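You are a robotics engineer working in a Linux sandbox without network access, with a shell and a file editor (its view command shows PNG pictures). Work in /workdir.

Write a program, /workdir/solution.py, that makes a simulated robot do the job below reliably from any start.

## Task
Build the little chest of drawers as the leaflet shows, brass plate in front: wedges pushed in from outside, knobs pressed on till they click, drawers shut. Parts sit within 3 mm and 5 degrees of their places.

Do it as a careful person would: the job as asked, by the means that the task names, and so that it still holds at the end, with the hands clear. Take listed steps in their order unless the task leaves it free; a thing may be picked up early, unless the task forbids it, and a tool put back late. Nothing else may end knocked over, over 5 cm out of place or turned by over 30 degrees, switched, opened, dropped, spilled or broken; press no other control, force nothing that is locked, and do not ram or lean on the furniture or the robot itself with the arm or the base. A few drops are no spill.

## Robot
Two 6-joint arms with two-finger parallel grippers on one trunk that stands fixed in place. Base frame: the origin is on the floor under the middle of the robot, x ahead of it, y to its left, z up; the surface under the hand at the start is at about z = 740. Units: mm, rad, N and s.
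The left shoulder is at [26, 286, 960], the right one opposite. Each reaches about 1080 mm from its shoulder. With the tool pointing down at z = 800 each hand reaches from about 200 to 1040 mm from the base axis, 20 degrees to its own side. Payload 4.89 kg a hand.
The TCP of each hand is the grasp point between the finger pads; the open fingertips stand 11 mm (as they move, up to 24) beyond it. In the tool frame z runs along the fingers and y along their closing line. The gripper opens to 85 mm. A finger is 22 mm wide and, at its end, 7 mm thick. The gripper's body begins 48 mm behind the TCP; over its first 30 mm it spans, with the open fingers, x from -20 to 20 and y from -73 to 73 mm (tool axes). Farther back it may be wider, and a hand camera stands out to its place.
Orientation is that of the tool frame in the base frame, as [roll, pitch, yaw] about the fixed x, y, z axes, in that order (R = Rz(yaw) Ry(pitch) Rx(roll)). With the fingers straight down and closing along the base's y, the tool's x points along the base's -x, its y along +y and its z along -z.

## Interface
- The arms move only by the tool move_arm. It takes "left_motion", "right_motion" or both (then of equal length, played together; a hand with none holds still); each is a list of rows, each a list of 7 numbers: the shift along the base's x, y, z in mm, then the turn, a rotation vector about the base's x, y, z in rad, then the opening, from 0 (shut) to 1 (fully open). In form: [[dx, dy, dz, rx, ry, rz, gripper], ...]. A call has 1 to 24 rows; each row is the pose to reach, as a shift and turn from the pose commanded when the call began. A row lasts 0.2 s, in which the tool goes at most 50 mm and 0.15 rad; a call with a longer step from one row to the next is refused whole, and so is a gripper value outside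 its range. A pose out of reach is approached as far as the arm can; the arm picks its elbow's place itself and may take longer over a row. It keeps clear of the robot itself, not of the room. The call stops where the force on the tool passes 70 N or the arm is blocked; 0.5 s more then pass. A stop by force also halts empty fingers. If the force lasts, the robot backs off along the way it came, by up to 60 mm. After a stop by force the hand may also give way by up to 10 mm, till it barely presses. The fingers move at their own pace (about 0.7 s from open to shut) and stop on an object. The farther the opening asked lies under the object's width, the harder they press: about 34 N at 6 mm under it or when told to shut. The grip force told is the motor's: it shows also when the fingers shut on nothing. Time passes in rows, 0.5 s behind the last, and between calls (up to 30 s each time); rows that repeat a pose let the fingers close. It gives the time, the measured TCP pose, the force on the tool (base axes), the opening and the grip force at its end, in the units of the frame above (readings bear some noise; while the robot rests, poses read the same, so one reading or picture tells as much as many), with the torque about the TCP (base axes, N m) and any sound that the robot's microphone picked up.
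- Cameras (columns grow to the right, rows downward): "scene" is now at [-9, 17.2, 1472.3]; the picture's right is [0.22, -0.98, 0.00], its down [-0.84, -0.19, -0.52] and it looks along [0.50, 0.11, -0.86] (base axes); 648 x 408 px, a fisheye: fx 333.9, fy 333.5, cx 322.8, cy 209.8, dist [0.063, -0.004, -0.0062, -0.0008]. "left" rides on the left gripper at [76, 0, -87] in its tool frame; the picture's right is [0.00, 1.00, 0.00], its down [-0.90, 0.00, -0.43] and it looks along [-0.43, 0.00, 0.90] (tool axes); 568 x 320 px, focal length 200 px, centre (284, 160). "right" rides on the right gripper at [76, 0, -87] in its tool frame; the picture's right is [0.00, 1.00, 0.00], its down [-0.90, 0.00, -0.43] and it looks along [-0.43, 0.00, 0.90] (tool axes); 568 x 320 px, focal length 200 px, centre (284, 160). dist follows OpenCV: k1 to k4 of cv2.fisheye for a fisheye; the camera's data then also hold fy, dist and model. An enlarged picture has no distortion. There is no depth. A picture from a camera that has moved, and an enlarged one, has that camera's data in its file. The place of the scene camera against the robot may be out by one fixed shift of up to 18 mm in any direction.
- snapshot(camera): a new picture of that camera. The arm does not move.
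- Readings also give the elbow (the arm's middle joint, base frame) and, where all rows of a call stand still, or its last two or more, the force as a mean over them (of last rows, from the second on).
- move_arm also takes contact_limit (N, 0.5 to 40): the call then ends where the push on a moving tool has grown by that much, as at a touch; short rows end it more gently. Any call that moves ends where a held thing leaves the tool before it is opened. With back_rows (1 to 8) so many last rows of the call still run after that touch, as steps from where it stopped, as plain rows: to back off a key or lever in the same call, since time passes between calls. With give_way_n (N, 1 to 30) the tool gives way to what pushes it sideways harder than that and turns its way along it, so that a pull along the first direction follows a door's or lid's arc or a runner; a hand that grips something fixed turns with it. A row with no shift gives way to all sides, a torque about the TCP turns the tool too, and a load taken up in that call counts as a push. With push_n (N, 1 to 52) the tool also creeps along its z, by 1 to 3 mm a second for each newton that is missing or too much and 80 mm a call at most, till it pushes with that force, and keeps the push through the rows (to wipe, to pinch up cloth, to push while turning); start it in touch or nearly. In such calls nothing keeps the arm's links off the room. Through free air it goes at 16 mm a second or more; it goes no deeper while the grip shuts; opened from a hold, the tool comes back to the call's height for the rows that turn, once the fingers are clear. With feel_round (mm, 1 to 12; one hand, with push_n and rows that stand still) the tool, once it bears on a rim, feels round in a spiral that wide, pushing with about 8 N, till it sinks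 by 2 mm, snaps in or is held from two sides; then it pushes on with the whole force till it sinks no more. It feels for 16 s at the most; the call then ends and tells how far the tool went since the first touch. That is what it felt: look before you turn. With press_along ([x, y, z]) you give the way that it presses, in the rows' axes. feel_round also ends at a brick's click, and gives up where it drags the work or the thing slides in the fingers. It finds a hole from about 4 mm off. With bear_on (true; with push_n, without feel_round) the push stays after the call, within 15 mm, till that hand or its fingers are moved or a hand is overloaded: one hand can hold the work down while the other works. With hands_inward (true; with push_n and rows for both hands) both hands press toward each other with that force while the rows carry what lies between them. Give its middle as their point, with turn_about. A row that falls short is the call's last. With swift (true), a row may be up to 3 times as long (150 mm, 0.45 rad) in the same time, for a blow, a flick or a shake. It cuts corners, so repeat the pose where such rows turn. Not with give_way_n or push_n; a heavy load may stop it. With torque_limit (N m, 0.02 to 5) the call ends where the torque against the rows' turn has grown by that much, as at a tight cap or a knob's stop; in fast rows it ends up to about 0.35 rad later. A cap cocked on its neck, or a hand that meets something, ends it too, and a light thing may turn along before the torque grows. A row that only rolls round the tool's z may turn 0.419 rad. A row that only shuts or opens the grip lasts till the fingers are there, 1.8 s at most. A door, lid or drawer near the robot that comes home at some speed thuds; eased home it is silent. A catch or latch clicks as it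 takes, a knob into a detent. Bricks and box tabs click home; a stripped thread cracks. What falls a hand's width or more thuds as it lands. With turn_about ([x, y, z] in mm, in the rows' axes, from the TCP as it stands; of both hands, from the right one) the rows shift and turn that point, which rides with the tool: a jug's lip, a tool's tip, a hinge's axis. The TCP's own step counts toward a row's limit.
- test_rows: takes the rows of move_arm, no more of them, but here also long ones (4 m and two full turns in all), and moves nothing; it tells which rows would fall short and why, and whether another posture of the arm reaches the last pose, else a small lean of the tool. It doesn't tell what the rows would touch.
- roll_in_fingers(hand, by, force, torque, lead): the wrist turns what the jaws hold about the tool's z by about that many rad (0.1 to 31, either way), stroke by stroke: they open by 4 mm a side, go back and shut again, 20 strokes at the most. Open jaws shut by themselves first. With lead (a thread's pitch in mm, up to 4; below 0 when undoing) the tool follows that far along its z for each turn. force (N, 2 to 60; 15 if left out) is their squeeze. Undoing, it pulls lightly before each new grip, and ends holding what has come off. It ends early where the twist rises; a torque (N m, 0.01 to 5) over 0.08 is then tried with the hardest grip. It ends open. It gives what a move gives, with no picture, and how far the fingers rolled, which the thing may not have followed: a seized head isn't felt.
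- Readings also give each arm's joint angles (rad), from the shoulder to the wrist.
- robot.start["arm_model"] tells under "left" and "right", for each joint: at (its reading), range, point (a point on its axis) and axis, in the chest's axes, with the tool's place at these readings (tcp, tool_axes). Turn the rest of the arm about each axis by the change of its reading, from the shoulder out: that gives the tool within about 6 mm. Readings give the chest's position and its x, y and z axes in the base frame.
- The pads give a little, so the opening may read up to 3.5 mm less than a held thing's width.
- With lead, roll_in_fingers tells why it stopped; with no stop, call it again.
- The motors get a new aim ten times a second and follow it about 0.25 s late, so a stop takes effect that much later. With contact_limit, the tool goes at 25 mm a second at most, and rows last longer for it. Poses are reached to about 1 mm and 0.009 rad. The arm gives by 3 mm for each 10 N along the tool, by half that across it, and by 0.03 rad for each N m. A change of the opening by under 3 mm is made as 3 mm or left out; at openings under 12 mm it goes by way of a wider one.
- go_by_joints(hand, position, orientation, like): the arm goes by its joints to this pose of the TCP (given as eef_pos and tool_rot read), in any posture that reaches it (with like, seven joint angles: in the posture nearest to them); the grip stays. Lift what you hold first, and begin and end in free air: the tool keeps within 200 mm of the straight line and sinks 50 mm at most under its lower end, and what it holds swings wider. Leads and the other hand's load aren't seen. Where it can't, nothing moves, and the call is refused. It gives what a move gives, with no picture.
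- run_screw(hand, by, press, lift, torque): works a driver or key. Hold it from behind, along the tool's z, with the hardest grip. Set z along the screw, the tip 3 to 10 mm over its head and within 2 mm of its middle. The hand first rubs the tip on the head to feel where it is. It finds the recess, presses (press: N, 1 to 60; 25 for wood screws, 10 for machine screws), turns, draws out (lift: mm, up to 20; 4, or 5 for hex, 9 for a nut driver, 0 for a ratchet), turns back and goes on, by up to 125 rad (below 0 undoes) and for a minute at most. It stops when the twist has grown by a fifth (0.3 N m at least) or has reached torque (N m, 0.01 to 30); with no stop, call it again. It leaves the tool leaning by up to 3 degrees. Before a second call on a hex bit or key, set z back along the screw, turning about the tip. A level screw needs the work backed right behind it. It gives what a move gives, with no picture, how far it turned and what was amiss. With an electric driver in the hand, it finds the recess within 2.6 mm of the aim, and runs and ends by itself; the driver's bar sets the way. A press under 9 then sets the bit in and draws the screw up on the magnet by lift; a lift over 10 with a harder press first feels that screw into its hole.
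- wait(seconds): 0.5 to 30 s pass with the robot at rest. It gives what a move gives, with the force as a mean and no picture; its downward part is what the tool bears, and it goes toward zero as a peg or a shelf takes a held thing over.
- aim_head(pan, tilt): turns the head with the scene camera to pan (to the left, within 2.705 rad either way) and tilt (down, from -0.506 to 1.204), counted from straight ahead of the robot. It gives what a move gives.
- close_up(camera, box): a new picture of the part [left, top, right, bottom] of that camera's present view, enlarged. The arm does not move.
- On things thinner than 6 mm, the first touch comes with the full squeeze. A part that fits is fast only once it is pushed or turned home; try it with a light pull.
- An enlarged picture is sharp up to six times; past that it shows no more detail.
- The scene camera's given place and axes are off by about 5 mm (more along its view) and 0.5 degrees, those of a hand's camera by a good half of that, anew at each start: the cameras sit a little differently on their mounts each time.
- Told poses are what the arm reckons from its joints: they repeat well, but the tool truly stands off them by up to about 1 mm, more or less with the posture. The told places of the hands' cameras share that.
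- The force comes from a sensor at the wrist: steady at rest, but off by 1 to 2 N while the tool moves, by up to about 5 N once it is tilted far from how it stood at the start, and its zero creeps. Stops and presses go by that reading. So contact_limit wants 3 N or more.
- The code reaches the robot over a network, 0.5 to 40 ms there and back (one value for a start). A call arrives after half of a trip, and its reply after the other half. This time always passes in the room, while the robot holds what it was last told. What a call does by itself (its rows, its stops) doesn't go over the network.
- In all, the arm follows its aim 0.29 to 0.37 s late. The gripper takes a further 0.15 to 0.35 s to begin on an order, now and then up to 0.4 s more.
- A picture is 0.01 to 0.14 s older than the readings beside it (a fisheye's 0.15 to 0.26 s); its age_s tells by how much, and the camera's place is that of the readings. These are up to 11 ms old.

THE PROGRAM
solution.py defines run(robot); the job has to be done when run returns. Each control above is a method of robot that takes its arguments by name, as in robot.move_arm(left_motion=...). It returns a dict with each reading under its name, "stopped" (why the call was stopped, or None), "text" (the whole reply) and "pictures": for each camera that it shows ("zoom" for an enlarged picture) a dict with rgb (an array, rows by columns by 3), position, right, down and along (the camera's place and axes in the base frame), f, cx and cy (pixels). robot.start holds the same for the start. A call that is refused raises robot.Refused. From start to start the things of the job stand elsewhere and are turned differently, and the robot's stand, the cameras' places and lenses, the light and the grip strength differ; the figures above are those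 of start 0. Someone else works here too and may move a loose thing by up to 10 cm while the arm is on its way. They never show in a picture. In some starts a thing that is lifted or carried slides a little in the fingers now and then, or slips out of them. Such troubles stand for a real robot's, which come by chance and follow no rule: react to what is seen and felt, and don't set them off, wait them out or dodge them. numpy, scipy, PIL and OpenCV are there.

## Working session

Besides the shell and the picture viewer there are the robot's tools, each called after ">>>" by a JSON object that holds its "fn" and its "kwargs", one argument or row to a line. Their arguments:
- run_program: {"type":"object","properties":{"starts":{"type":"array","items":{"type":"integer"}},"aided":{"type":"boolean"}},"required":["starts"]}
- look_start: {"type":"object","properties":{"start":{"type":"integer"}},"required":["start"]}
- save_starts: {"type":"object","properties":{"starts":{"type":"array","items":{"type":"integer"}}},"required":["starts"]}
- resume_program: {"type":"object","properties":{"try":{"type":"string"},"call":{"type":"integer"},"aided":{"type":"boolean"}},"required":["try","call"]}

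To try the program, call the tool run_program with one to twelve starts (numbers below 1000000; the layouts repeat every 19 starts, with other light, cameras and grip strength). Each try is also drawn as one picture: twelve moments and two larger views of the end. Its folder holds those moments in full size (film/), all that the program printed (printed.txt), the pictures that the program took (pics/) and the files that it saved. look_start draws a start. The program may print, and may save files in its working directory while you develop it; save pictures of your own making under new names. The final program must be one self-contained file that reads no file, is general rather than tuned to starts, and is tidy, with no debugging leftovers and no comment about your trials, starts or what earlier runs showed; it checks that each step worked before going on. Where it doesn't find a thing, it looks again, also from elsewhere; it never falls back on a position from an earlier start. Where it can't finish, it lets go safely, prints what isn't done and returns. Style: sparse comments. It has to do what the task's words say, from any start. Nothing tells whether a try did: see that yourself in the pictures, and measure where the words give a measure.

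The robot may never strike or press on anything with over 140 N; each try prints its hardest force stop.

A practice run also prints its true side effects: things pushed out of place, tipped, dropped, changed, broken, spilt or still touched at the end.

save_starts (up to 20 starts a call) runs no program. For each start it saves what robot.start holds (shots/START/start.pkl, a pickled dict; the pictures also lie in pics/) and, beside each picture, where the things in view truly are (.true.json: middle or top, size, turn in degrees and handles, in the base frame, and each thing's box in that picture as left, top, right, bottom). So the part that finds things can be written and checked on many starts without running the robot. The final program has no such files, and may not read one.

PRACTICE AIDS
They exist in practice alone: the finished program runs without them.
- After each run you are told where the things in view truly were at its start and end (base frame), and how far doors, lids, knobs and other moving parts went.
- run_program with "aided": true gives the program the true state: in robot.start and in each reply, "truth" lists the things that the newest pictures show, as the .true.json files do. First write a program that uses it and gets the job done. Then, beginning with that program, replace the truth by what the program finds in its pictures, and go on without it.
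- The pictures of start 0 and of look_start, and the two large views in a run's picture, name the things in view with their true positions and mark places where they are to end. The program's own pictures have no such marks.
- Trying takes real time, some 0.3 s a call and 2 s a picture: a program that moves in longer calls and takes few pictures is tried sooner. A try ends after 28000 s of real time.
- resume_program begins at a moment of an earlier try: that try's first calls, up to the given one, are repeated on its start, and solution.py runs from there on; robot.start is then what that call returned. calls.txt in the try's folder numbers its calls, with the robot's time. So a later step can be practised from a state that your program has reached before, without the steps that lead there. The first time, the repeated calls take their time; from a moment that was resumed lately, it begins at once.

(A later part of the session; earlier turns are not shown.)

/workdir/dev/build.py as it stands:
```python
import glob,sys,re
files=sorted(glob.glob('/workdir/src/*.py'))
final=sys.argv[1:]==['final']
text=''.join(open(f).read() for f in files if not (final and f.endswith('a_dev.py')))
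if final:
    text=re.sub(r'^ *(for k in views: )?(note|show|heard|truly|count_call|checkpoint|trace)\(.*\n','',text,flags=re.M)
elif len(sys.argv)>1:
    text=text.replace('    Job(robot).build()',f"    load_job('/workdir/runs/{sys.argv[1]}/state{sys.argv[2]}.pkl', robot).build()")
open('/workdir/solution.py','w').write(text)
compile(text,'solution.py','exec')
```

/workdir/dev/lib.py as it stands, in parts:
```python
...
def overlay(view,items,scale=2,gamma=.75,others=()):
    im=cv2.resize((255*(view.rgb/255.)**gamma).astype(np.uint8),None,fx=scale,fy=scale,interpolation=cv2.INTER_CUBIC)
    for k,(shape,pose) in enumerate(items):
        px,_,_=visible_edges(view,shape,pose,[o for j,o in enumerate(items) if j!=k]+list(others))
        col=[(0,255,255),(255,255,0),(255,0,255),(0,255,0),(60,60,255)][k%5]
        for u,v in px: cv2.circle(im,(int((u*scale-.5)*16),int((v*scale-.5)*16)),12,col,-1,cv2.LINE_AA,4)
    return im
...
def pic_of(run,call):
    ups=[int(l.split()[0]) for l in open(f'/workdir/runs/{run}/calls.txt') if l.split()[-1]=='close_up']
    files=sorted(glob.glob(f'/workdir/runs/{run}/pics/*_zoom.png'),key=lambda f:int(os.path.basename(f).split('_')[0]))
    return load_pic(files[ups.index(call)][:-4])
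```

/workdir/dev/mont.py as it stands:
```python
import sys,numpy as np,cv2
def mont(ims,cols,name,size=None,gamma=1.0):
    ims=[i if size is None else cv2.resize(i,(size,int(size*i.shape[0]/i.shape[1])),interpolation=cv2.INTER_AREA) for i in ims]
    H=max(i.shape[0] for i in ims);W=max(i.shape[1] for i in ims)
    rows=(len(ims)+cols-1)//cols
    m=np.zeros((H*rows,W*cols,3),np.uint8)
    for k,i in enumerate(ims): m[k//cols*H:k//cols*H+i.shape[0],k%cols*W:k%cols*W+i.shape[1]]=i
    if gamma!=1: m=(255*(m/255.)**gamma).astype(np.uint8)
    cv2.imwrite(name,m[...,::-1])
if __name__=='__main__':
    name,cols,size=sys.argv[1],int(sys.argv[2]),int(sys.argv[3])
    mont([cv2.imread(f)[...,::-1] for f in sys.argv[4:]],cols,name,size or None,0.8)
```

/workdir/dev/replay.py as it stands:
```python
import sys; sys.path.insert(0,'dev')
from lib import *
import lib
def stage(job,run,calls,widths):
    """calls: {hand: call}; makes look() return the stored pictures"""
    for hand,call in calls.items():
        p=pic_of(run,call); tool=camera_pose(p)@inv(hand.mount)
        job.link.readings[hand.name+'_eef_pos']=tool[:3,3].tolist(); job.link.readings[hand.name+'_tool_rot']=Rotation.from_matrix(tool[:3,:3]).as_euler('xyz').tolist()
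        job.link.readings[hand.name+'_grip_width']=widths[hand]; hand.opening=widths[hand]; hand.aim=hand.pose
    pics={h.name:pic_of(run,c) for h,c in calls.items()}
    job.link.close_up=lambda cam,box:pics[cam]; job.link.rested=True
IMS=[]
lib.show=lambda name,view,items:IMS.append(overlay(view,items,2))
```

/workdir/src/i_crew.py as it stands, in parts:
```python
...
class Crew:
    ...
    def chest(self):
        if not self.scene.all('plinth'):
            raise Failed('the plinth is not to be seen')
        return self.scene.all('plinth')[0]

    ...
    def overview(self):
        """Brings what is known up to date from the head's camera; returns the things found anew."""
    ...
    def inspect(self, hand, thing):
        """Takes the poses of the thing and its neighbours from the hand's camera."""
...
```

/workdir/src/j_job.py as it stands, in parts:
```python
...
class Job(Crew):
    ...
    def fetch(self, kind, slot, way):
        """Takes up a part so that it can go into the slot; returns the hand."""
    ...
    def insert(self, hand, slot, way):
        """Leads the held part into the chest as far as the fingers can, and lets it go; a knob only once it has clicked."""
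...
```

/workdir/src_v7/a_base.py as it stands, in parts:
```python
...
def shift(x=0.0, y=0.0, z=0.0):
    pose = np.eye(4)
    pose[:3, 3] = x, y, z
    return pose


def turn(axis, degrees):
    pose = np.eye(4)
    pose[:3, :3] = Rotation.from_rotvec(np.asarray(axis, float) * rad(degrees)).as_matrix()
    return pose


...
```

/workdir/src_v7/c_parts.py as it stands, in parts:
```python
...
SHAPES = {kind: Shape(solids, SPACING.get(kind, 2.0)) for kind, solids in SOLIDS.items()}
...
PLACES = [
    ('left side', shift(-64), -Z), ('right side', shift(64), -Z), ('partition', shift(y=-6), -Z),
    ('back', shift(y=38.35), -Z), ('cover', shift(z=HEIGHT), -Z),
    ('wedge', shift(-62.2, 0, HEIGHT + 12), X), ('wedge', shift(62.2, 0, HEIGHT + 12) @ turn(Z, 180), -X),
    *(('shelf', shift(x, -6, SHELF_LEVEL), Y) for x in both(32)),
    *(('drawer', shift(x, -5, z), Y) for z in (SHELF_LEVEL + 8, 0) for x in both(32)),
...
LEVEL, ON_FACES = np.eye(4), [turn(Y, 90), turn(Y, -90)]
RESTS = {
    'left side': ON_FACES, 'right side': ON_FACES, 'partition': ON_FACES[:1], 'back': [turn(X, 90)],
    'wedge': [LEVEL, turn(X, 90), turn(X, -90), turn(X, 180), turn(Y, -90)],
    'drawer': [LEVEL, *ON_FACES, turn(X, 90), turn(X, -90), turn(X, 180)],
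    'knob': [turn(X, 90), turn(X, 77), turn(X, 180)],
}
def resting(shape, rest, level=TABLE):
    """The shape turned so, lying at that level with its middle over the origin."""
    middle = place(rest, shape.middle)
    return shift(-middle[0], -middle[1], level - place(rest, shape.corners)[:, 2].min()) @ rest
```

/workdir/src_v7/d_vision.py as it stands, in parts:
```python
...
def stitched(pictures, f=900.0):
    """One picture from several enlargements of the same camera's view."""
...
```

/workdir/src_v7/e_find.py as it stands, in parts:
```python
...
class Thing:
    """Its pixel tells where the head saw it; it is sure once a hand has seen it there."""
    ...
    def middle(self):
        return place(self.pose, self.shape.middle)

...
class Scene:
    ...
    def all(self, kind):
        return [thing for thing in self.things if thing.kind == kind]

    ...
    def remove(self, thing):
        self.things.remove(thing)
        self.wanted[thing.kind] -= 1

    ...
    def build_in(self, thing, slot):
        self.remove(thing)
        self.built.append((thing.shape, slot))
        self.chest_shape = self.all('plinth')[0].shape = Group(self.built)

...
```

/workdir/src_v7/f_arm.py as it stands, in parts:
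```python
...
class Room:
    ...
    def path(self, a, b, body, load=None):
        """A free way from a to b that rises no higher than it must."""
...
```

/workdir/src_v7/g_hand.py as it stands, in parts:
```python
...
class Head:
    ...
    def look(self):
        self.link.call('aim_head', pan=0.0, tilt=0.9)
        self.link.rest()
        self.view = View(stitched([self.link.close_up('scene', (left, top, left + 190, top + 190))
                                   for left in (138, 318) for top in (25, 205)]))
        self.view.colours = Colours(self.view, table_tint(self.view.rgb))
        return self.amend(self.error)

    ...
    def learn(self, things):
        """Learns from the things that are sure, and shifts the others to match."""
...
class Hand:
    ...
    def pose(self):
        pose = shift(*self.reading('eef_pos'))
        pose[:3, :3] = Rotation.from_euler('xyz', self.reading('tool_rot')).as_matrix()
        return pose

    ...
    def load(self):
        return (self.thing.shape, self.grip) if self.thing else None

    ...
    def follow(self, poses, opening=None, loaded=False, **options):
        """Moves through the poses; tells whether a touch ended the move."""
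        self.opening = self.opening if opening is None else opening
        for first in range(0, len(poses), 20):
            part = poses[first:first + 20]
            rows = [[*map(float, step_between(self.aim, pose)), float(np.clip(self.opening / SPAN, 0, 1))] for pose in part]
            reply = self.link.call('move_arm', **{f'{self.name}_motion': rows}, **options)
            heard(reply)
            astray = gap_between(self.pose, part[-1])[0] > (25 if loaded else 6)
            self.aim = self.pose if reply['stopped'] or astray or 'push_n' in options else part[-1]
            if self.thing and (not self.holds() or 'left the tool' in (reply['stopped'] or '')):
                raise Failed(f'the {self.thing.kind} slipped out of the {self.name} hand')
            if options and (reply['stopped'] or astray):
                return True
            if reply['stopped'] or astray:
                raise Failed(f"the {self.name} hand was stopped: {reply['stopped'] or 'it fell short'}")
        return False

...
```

```bash
cd /workdir && cat > dev/rerun.py <<'EOF'
# feeds a run's stored pictures to the current code on a kinematic robot, from a hand-made state
import sys; sys.path.insert(0,'dev')
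from lib import *
import lib
run='027_start129597'
class R:
    class Refused(Exception): pass
    start=pickle.load(open('shots/129597/start.pkl','rb'))
job=Job(R())
IMS=[]
lib.show=lambda name,view,items:IMS.append(overlay(view,items,2))
def head(calls):
    pics=[pic_of(run,c) for c in calls]
    job.link.call=lambda *a,**k:None; job.link.rested=True
    job.link.close_up=lambda cam,box:pics.pop(0)
job.park_both=lambda:None
head(range(5,9)); job.overview()
print([(t.kind,t.middle.round()) for t in job.scene.things])
truth={'plinth':[(759,0,749)],'cover':[(657,200,757)],'shelf':[(365,-88,744),(660,-328,744)],'drawer':[(520,7,758),(450,-40,758),(636,-82,758),(559,-122,758)]}
for k,ps in truth.items():
    for t in job.scene.all(k):
        p=min(ps,key=lambda p:np.linalg.norm(t.middle-p)); t.pose=shift(*(p-t.middle))@t.pose; t.sure=True
job.head.learn(job.scene.things)
for kind,slot,way in PLACES[:6]:
    job.scene.build_in(min(job.scene.all(kind),key=lambda t:t.middle[0]),slot)
job.chest.pose=shift(754,44,758)@turn(Z,-123); job.chest.pixel=None; job.steps=PLACES[6:]
job.scene.things.remove(job.scene.all('wedge')[0])
for h in job.hands:
    job.link.readings=dict(job.link.readings); job.link.readings[h.name+'_eef_pos']=h.berth[:3,3].tolist(); job.link.readings[h.name+'_tool_rot']=Rotation.from_matrix(h.berth[:3,:3]).as_euler('xyz').tolist(); h.aim=h.berth; h.lens=LEVEL
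def tell():
    for w in job.scene.all('wedge'): print('  wedge',w.middle,'x',w.pose[:3,0],'z',w.pose[:3,2],w.sure)
from replay import stage
lib.show=lambda name,view,items:IMS.append(overlay(view,items,2))
W=job.hands[1]
for c in (295,305,315):
    head(range(c,c+4)); found=job.overview(); print('found',[t.kind for t in found]); tell()
    stage(job,run,{W:c+6},{W:85})
    try: job.inspect(W,job.scene.all('wedge')[0])
    except Failed as e: print(e)
    tell()
    cv2.imwrite(f'/tmp/w{c}.png',IMS[-1][...,::-1]); cv2.imwrite(f'/tmp/o{c}.png',IMS[-2][...,::-1])
    job.take=lambda plan:print('TAKE',plan.cost); job.bring=lambda *a:print('BRING',a[1][:3,2])
    try: job.fetch(*job.steps[0])
    except Failed as e: print(e)
EOF
sleep 5; timeout 550 python3 dev/rerun.py 2>&1 | cut -c1-400
```

```text
missing {} gone []
missing {} gone ['rack']
  inspect wedge [0.68] 242 [-3.   -1.81 -0.25 -0.01 -0.01  0.19]
missing {} gone []
  inspect wedge [0.71] 242 [-0.14  0.02 -0.09 -0.02 -0.01 -0.08]
missing {} gone []
  inspect wedge [0.7] 242 [-0.16  0.   -0.15 -0.01 -0.01  0.06]
[('leaflet', array([ 955., -157.,  876.])), ('plinth', array([757.,   8., 749.])), ('cover', array([653., 207., 756.])), ('rack', array([933., 217., 749.])), ('left side', array([937., 282., 811.])), ('right side', array([883., 175., 811.])), ('partition', array([910., 229., 794.])), ('back', array([984., 192., 786.])), ('knob block', array([ 492., -201.,  748.])), ('drawer', array([ 558., -115., 
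found ['rack', 'wedge']
  wedge [ 651.   -218.74  746.67] x [-0.71 -0.7   0.  ] z [0. 0. 1.] False
  wedge [ 648.   -220.55  746.42] x [-0.71 -0.7   0.  ] z [-0.  0.  1.] True
TAKE 1.1985256709039567
found []
  wedge [ 648.   -220.55  746.42] x [-0.71 -0.7   0.  ] z [-0.  0.  1.] True
  wedge [ 647.86 -220.53  746.33] x [-0.71 -0.7   0.  ] z [-0.  0.  1.] True
TAKE 1.2006191850182655
found []
  wedge [ 647.86 -220.53  746.33] x [-0.71 -0.7   0.  ] z [-0.  0.  1.] True
  wedge [ 647.7  -220.52  746.18] x [-0.71 -0.7   0.  ] z [-0.  0.  1.] True
TAKE 1.1994569057227973
```

```bash
cd /workdir && python3 - <<'EOF'
t=open('dev/rerun.py').read()
t=t.replace("job.scene.things.remove(job.scene.all('wedge')[0])\n","")
t=t.replace("for c in (295,305,315):","""w=job.scene.all('wedge')[0]; w.pose=shift(*(np.array((710,-177,747))-w.middle))@w.pose
stage(job,run,{W:290},{W:24})
try: job.inspect(W,w)
except Failed as e: print(e)
tell(); cv2.imwrite('/tmp/w290.png',IMS[-1][...,::-1])
for c in (295,305,315):""").replace("    stage(job,run,{W:c+6},{W:85})","    stage(job,run,{W:c+6},{W:24})")
t=t.replace("    try: job.inspect(W,job.scene.all('wedge')[0])","    try: job.inspect(W,job.scene.all('wedge')[0])")
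open('dev/rerun.py','w').write(t)
EOF
timeout 550 python3 dev/rerun.py 2>&1 | cut -c1-200;  python3 dev/mont.py pics/m.png 2 800 /tmp/w290.png /tmp/w295.png /tmp/w305.png /tmp/w315.png
```

```text
missing {} gone []
  inspect wedge [0.] 152 [ 7.08 -5.98  0.03  0.    0.    2.39]
missing {} gone ['rack', 'wedge']
  inspect wedge [0.68] 242 [-2.69 -2.05 -0.38 -0.01 -0.01  0.5 ]
missing {} gone []
  inspect wedge [0.71] 242 [-0.08  0.04 -0.22 -0.02 -0.01 -0.07]
missing {} gone []
  inspect wedge [0.7] 242 [-0.14  0.01 -0.22 -0.01 -0.01  0.06]
[('leaflet', array([ 955., -157.,  876.])), ('plinth', array([757.,   8., 749.])), ('cover', array([653., 207., 756.])), ('rack', array([933., 217., 749.])), ('left side', array([937., 282., 811.])), 
the wedge is not where it was
  wedge [ 651.34 -211.78  747.22] x [-0.76 -0.65  0.  ] z [0. 0. 1.] False
found ['wedge', 'rack']
  wedge [ 650.53 -218.56  747.21] x [-0.72 -0.7   0.  ] z [0. 0. 1.] False
  wedge [ 647.84 -220.61  746.83] x [-0.71 -0.7   0.  ] z [-0.  0.  1.] True
TAKE 1.1988656022443362
found []
  wedge [ 647.84 -220.61  746.83] x [-0.71 -0.7   0.  ] z [-0.  0.  1.] True
  wedge [ 647.76 -220.57  746.6 ] x [-0.71 -0.7   0.  ] z [-0.  0.  1.] True
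TAKE 1.2009172100145946
found []
  wedge [ 647.76 -220.57  746.6 ] x [-0.71 -0.7   0.  ] z [-0.  0.  1.] True
  wedge [ 647.62 -220.55  746.38] x [-0.71 -0.7   0.  ] z [-0.  0.  1.] True
TAKE 1.1998319079129411
```

View /workdir/pics/m.png

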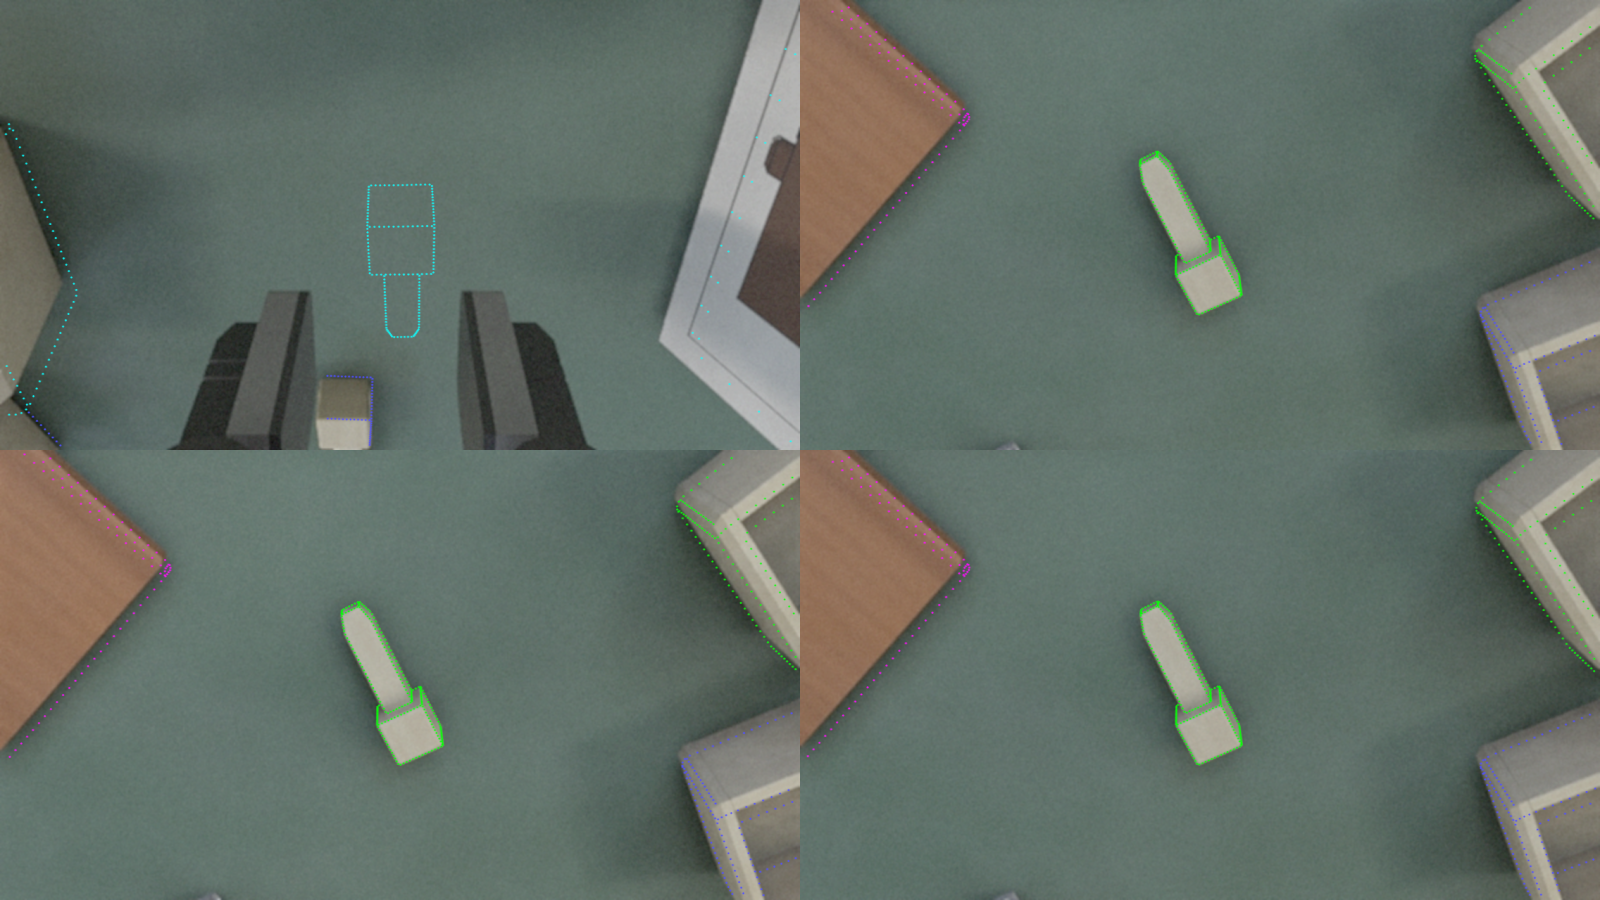

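```bash
cd /workdir && python3 dev/build.py
```

```text
(no output)
```

>>> {"fn": "run_program", "kwargs": {
  "starts": [129597,90085],
  "aided": true
}}

```text
start 129597: the program ran to its end; ended at 1332 s after 712 calls; force stops 0; side effects: none; picture: runs/029_start129597/film.png
truly, at the start (base frame, mm): chest plinth middle [759.0, 0.0, 749.0], turned -20.0 degrees; left chest side middle [939.0, 273.0, 813.0], turned -117.0 degrees; right chest side middle [884.0, 166.0, 813.0], turned -117.0 degrees; chest partition middle [912.0, 219.0, 796.0], turned -117.0 degrees; chest backboard middle [984.0, 182.0, 789.0], turned -117.0 degrees; chest shelf middle [365.0, -88.0, 744.0], turned -35.0 degrees; chest shelf middle [660.0, -328.0, 744.0], turned -117.0 degrees; chest cover board middle [657.0, 200.0, 757.0], turned -145.0 degrees; tusk wedge middle [710.0, -177.0, 747.0], turned -135.0 degrees; tusk wedge middle [616.0, -201.0, 747.0], turned 18.0 degrees; small drawer middle [520.0, 7.0, 758.0], turned -134.0 degrees; small drawer middle [450.0, -40.0, 758.0], turned -128.0 degrees; small drawer middle [636.0, -82.0, 758.0], turned -136.0 degrees; small drawer middle [559.0, -122.0, 758.0], turned -121.0 degrees; drawer knob middle [519.0, -213.0, 763.0], turned -147.0 degrees; knob block middle [492.0, -208.0, 749.0], turned -147.0 degrees
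truly, at the end (base frame, mm): chest plinth middle [760.0, 43.0, 749.0], turned -124.0 degrees; left chest side middle [795.0, 96.0, 809.0], turned -124.0 degrees; right chest side middle [725.0, -11.0, 809.0], turned -123.0 degrees; chest partition middle [755.0, 46.0, 792.0], turned -123.0 degrees; chest backboard middle [792.0, 22.0, 797.0], turned -124.0 degrees; chest shelf middle [774.0, 72.0, 799.0], turned 56.0 degrees; chest cover board middle [760.0, 43.0, 857.0], turned -124.0 degrees; tusk wedge middle [725.0, -9.0, 859.0], turned 57.0 degrees; small drawer middle [773.0, 72.0, 776.0], turned -124.0 degrees; small drawer middle [773.0, 72.0, 821.0], turned -124.0 degrees; small drawer middle [738.0, 19.0, 776.0], turned -123.0 degrees; small drawer middle [738.0, 18.0, 821.0], turned -124.0 degrees; drawer knob middle [700.0, 43.0, 821.0], turned 56.0 degrees; drawer knob middle [700.0, 43.0, 776.0], turned -123.0 degrees; drawer knob middle [735.0, 97.0, 821.0], turned 53.0 degrees; knob block middle [492.0, -207.0, 749.0], turned -147.0 degrees
The chest is built.

start 90085: the program ran to its end; ended at 1362 s after 719 calls; force stops 0; side effects: none; picture: runs/029_start90085/film.png
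truly, at the start (base frame, mm): chest plinth middle [730.0, -6.0, 749.0], turned -42.0 degrees; left chest side middle [936.0, 132.0, 813.0], turned -128.0 degrees; right chest side middle [862.0, 38.0, 813.0], turned -128.0 degrees; chest partition middle [899.0, 85.0, 796.0], turned -128.0 degrees; chest backboard middle [963.0, 34.0, 789.0], turned -128.0 degrees; chest shelf middle [361.0, -207.0, 744.0], turned -155.0 degrees; chest shelf middle [434.0, -329.0, 744.0], turned -133.0 degrees; chest cover board middle [777.0, 223.0, 757.0], turned -127.0 degrees; tusk wedge middle [691.0, -283.0, 747.0], turned -126.0 degrees; tusk wedge middle [560.0, -260.0, 747.0], turned 96.0 degrees; small drawer middle [567.0, -57.0, 758.0], turned -128.0 degrees; small drawer middle [444.0, -66.0, 758.0], turned -152.0 degrees; small drawer middle [649.0, -155.0, 758.0], turned -104.0 degrees; small drawer middle [486.0, -193.0, 758.0], turned -131.0 degrees; drawer knob middle [531.0, -341.0, 763.0], turned -138.0 degrees; drawer knob middle [557.0, -369.0, 763.0], turned -138.0 degrees
truly, at the end (base frame, mm): chest plinth middle [702.0, 17.0, 749.0], turned -71.0 degrees; left chest side middle [681.0, 78.0, 809.0], turned -71.0 degrees; right chest side middle [723.0, -43.0, 809.0], turned -71.0 degrees; chest partition middle [696.0, 15.0, 792.0], turned -71.0 degrees; chest backboard middle [738.0, 30.0, 797.0], turned -71.0 degrees; chest shelf middle [687.0, 46.0, 799.0], turned -71.0 degrees; chest shelf middle [708.0, -15.0, 799.0], turned -70.0 degrees; chest cover board middle [701.0, 17.0, 857.0], turned 109.0 degrees; tusk wedge middle [722.0, -42.0, 859.0], turned 109.0 degrees; tusk wedge middle [681.0, 76.0, 859.0], turned -71.0 degrees; small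 drawer middle [708.0, -14.0, 821.0], turned -70.0 degrees; small drawer middle [708.0, -14.0, 776.0], turned -71.0 degrees; small drawer middle [687.0, 46.0, 821.0], turned -70.0 degrees; small drawer middle [686.0, 46.0, 776.0], turned -71.0 degrees; drawer knob middle [665.0, -29.0, 776.0], turned -71.0 degrees; drawer knob middle [643.0, 31.0, 776.0], turned -71.0 degrees
The chest is built.
```

```bash
cd /workdir && python3 - <<'EOF'
t=open('dev/rerun.py').read()
t=t[:t.index("w=job.scene.all('wedge')[0]; w.pose=shift")]
t+='''
job.take=lambda plan:print('TAKE',plan.cost); job.bring=lambda *a:print('BRING',a[1][:3,2])
for k,rest in enumerate(RESTS['wedge']):
    print('---- rest',k)
    for w in job.scene.all('wedge'): job.scene.things.remove(w)
    job.scene.mirages=[]
    job.scene.things.append(Thing('wedge',shift(651,-219)@turn(Z,-135)@resting(SHAPES['wedge'],rest)))
    for c in (295,305):
        head(range(c,c+4)); lib.NOTES=False; found=job.overview(); lib.NOTES=True; print('found',[t.kind for t in found]); tell()
        stage(job,run,{W:c+6},{W:24})
        try: job.inspect(W,job.scene.all('wedge')[0])
        except Failed as e: print(e)
        tell()
        try: job.fetch(*job.steps[0])
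        except Failed as e: print(e)
'''
open('dev/rerun2.py','w').write(t)
EOF
timeout 570 python3 -u dev/rerun2.py 2>&1 | cut -c1-160
```

```text
missing {} gone []
[('leaflet', array([ 955., -157.,  876.])), ('plinth', array([757.,   8., 749.])), ('cover', array([653., 207., 756.])), ('rack', array([933., 217., 749.])), ('
---- rest 0
found ['rack']
  wedge [ 651.   -219.    746.95] x [-0.71 -0.71  0.  ] z [0. 0. 1.] False
  inspect wedge [0.68] 242 [-3.08 -1.58 -0.32 -0.01 -0.01 -0.18]
  wedge [ 647.92 -220.58  746.63] x [-0.71 -0.7   0.  ] z [-0.  0.  1.] True
TAKE 1.1987138378995066
found []
  wedge [ 647.92 -220.58  746.63] x [-0.71 -0.7   0.  ] z [-0.  0.  1.] True
  inspect wedge [0.71] 242 [-0.11  0.03 -0.16 -0.02 -0.01 -0.08]
  wedge [ 647.81 -220.55  746.47] x [-0.71 -0.7   0.  ] z [-0.  0.  1.] True
TAKE 1.2009389951693312
---- rest 1
found ['wedge']
  wedge [ 651.   -218.74  746.67] x [-0.71 -0.7   0.  ] z [0. 0. 1.] False
  inspect wedge [0.68] 242 [-3.   -1.81 -0.24 -0.01 -0.01  0.19]
  wedge [ 648.   -220.55  746.43] x [-0.71 -0.7   0.  ] z [-0.  0.  1.] True
TAKE 1.1985740089690893
found []
  wedge [ 648.   -220.55  746.43] x [-0.71 -0.7   0.  ] z [-0.  0.  1.] True
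  inspect wedge [0.71] 242 [-0.14  0.02 -0.09 -0.02 -0.01 -0.07]
  wedge [ 647.86 -220.53  746.33] x [-0.71 -0.7   0.  ] z [-0.  0.  1.] True
TAKE 1.2006197755239056
---- rest 2
found []
  wedge [ 651.  -219.   746.9] x [-0.71 -0.71  0.  ] z [ 0.71 -0.71  0.  ] False
  inspect wedge [0.46] 224 [-2.07 -3.09 -0.3  -0.01 -0.    5.83]
  wedge [ 649.41 -221.56  746.6 ] x [-0.63 -0.78  0.  ] z [ 0.78 -0.63  0.  ] True
  rearrange wedge inf inf None
  rearrange wedge inf 0.59 None
  rearrange wedge inf inf None
  rearrange wedge inf inf None
there is no way to take the wedge
found ['wedge']
  wedge [ 650.78 -219.39  746.62] x [-0.69 -0.72  0.  ] z [ 0.72 -0.69  0.  ] False
  inspect wedge [0.47] 224 [-1.78 -2.6  -0.29 -0.01  0.    4.1 ]
  wedge [ 649.33 -221.62  746.33] x [-0.64 -0.77  0.  ] z [ 0.77 -0.64  0.  ] True
  rearrange wedge inf inf None
  rearrange wedge inf 0.59 None
  rearrange wedge inf inf None
  rearrange wedge inf inf None
there is no way to take the wedge
---- rest 3
found ['wedge']
  wedge [ 647.17 -217.19  746.89] x [-0.81 -0.58  0.  ] z [-0.  0. -1.] False
  inspect wedge [0.63] 224 [ 0.03 -2.96  0.12  0.   -0.01  6.85]
  wedge [ 647.21 -220.15  747.  ] x [-0.74 -0.68 -0.  ] z [ 0.  0. -1.] True
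  rearrange wedge inf inf None
  rearrange wedge inf 0.59 None
  rearrange wedge inf inf None
  rearrange wedge inf inf None
there is no way to take the wedge
found ['wedge']
  wedge [ 647.04 -217.24  747.  ] x [-0.82 -0.58 -0.  ] z [ 0.  0. -1.] False
  inspect wedge [0.64] 224 [-0.07 -2.94  0.16  0.   -0.01  7.11]
  wedge [ 646.98 -220.19  747.16] x [-0.74 -0.68 -0.  ] z [ 0.  0. -1.] True
  rearrange wedge inf inf None
  rearrange wedge inf 0.59 None
  rearrange wedge inf inf None
  rearrange wedge inf inf None
there is no way to take the wedge
---- rest 4
found ['wedge']
  wedge [ 650.08 -219.69  746.79] x [-0.71 -0.7   0.  ] z [0. 0. 1.] False
  inspect wedge [0.68] 242 [-2.12 -0.88 -0.27 -0.01 -0.01  0.31]
  wedge [ 647.96 -220.57  746.52] x [-0.71 -0.71  0.  ] z [-0.  0.  1.] True
TAKE 1.1983698328427397
found []
  wedge [ 647.96 -220.57  746.52] x [-0.71 -0.71  0.  ] z [-0.  0.  1.] True
  inspect wedge [0.71] 242 [-0.12  0.03 -0.13 -0.02 -0.01 -0.09]
  wedge [ 647.84 -220.54  746.39] x [-0.71 -0.7   0.  ] z [-0.  0.  1.] True
TAKE 1.2007140314859985
```

```bash
cd /workdir && grep -l slipped runs/*/printed.txt | tr '\n' ' '; echo; grep -h slipped runs/*/printed.txt | sort | uniq -c; cat > dev/t42.py <<'EOF'
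import sys; sys.path.insert(0,'dev')
from lib import *
ims=[]
for f in sorted(glob.glob('runs/*/printed.txt')):
    L=[l for l in open(f) if l.startswith('Setback')]
    ks=[i for i,l in enumerate(L) if 'slipped' in l]
    run=f.split('/')[1]
    if not ks or int(run[:3])<12: continue
    calls=[l.split() for l in open(f'runs/{run}/calls.txt')]
    heads=[int(c[0]) for c in calls if c[-1]=='aim_head']
    for k in ks:
        j=k+1+sum('left the tool' in l and 'slipped' not in l for l in L[:k+1])*0
        if j>=len(heads): continue
        h=heads[j]
        try: p=stitched([pic_of(run,c) for c in range(h+2,h+6)])
        except Exception as e: print(run,e); continue
        im=p['rgb'][250:1150,250:1350].copy(); im=cv2.resize(im,(660,540))
        cv2.putText(im,run+' '+L[k][13:30],(5,25),0,.8,(255,255,0),2); ims.append(im)
        print(run,L[k].strip(),[c[-1][:4]+c[1] for c in calls[h-12:h]])
while len(ims)%3: ims.append(ims[0]*0)
cv2.imwrite('pics/m.png',np.vstack([np.hstack(ims[i:i+3]) for i in range(0,len(ims),3)])[...,::-1])
EOF
timeout 500 python3 dev/t42.py
```

```text
runs/017_start10/printed.txt runs/017_start8/printed.txt runs/019_start38/printed.txt runs/019_start42/printed.txt runs/020_start64/printed.txt runs/020_start68/printed.txt runs/020_start69/printed.txt runs/022_start76/printed.txt runs/022_start88/printed.txt runs/024_start5044/printed.txt runs/024_start9084/printed.txt runs/027_start129597/printed.txt runs/027_start40748/printed.txt runs/027_start99963/printed.txt 
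      1 Setback: the cover slipped out of the left hand
      5 Setback: the drawer slipped out of the left hand
      1 Setback: the knob slipped out of the right hand
      1 Setback: the partition slipped out of the left hand
      2 Setback: the plinth slipped out of the left hand
      2 Setback: the right side slipped out of the left hand
      3 Setback: the wedge slipped out of the left hand
017_start10 Setback: the wedge slipped out of the left hand ['move859.8', 'move862.9', 'move864.1', 'move865.2', 'move866.2', 'move868.2', 'move870.0', 'move871.7', 'move876.6', 'move877.9', 'move882.0', 'aim_883.1']
019_start38 Setback: the plinth slipped out of the left hand ['clos117.5', 'move119.0', 'move120.0', 'move121.0', 'move122.0', 'move123.8', 'move125.7', 'move127.3', 'move128.9', 'wait130.4', 'move134.8', 'aim_135.8']
019_start42 Setback: the right side slipped out of the left hand ['wait211.3', 'clos211.3', 'move213.0', 'move214.0', 'move215.1', 'move216.2', 'move218.0', 'move219.5', 'move220.9', 'wait222.4', 'move226.9', 'aim_227.9']
020_start64 Setback: the drawer slipped out of the left hand ['clos727.2', 'move728.5', 'move729.7', 'move730.8', 'move731.9', 'move733.8', 'move735.1', 'move736.9', 'wait738.4', 'move743.2', 'move744.7', 'aim_745.7']
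020_start68 Setback: the cover slipped out of the left hand ['move326.1', 'move330.2', 'wait331.3', 'clos331.4', 'move332.6', 'move333.6', 'move335.4', 'move337.5', 'move338.7', 'wait340.2', 'move344.9', 'aim_345.9']
020_start69 Setback: the partition slipped out of the left hand ['clos212.5', 'move213.8', 'move214.9', 'move216.0', 'move217.1', 'move218.9', 'move220.8', 'move222.4', 'wait223.9', 'move228.7', 'move230.6', 'aim_231.6']
020_start69 Setback: the knob slipped out of the right hand ['clos1187.4', 'move1188.7', 'move1189.7', 'move1190.8', 'move1191.9', 'move1193.7', 'move1195.0', 'move1196.7', 'move1198.0', 'wait1199.5', 'move1203.4', 'aim_1204.4']
022_start76 Setback: the drawer slipped out of the left hand ['move926.9', 'wait928.0', 'clos928.1', 'move929.5', 'move930.6', 'move932.4', 'move934.4', 'move936.0', 'move937.6', 'wait939.1', 'move943.7', 'aim_944.7']
022_start88 Setback: the drawer slipped out of the left hand ['clos1079.1', 'move1080.5', 'move1081.6', 'move1082.6', 'move1083.6', 'move1085.5', 'move1086.7', 'move1088.2', 'wait1089.7', 'move1094.5', 'move1096.1', 'aim_1097.1']
024_start5044 Setback: the plinth slipped out of the left hand ['clos102.2', 'move103.5', 'move104.5', 'move105.5', 'move106.5', 'move108.3', 'move109.5', 'move111.2', 'wait112.7', 'move117.3', 'move118.1', 'aim_119.1']
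024_start9084 Setback: the wedge slipped out of the left hand ['move412.2', 'wait413.3', 'clos413.3', 'move414.7', 'move416.6', 'move417.9', 'move419.6', 'move421.6', 'wait423.1', 'move428.0', 'move429.3', 'aim_430.3']
027_start129597 Setback: the right side slipped out of the left hand ['move195.4', 'wait196.5', 'clos196.6', 'clos196.6', 'move202.1', 'wait203.6', 'move204.5', 'move209.3', 'move210.2', 'move215.0', 'move216.1', 'aim_217.2']
027_start40748 Setback: the drawer slipped out of the left hand ['move763.2', 'move764.3', 'move765.4', 'move766.4', 'move768.3', 'move769.5', 'move771.2', 'move772.8', 'wait774.3', 'move779.1', 'move780.0', 'aim_781.0']
027_start99963 Setback: the drawer slipped out of the left hand ['move969.5', 'move970.6', 'move971.6', 'move972.6', 'move974.5', 'move975.9', 'move977.5', 'move978.9', 'wait980.4', 'move985.2', 'move986.0', 'aim_987.0']
```

View /workdir/pics/m.png

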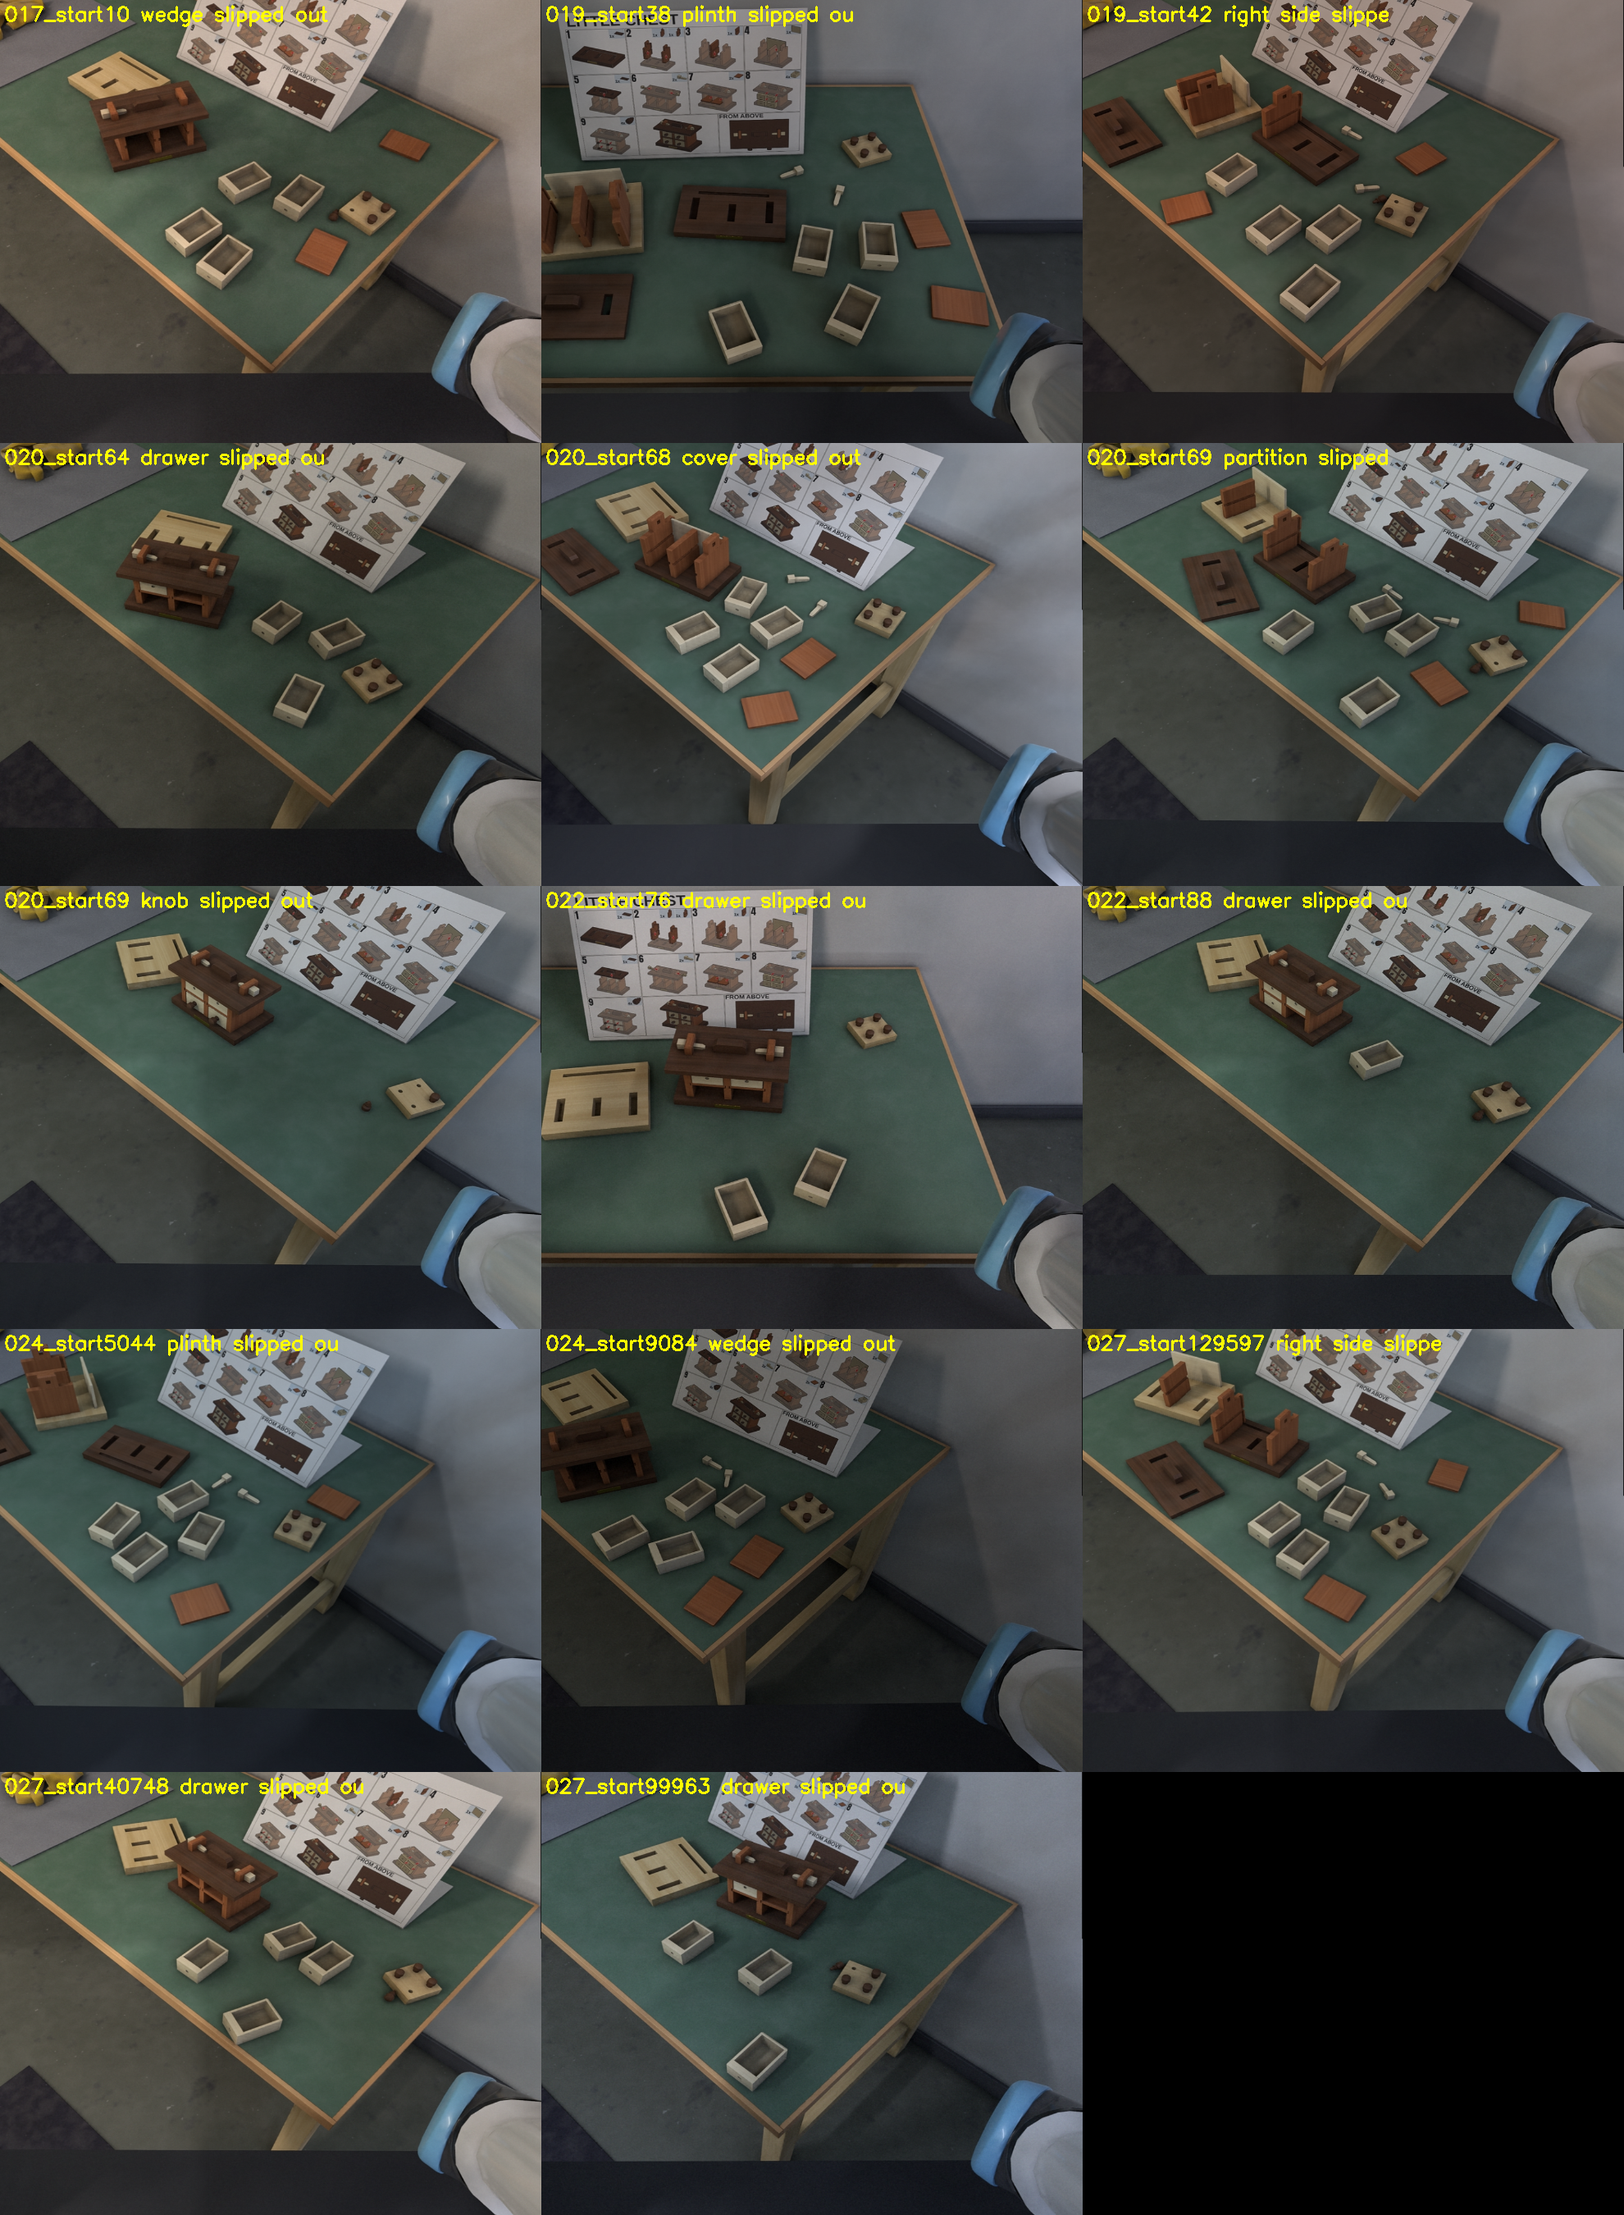

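```bash
cd /workdir && ls && wc -l src/*.py && diff -rq src src_v7; ls runs | tail -20
```

```text
data
dev
final_024.py
final_027.py
pics
runs
shots
solution.py
src
src_v1
src_v2
src_v3
src_v4
src_v5
src_v6
src_v7
start0
    87 src/a_base.py
   104 src/a_dev.py
   138 src/b_shapes.py
    85 src/c_parts.py
   226 src/d_vision.py
   324 src/e_find.py
   184 src/f_arm.py
   198 src/g_hand.py
   176 src/h_grasp.py
   477 src/i_crew.py
   302 src/j_job.py
  2301 total
025_start15147
025_start3027
026_start13110
026_start14128
026_start15147
026_start3027
027_start109842
027_start119709
027_start129597
027_start21005
027_start30867
027_start40748
027_start50610
027_start60491
027_start70353
027_start80234
027_start90085
027_start99963
029_start129597
029_start90085
```

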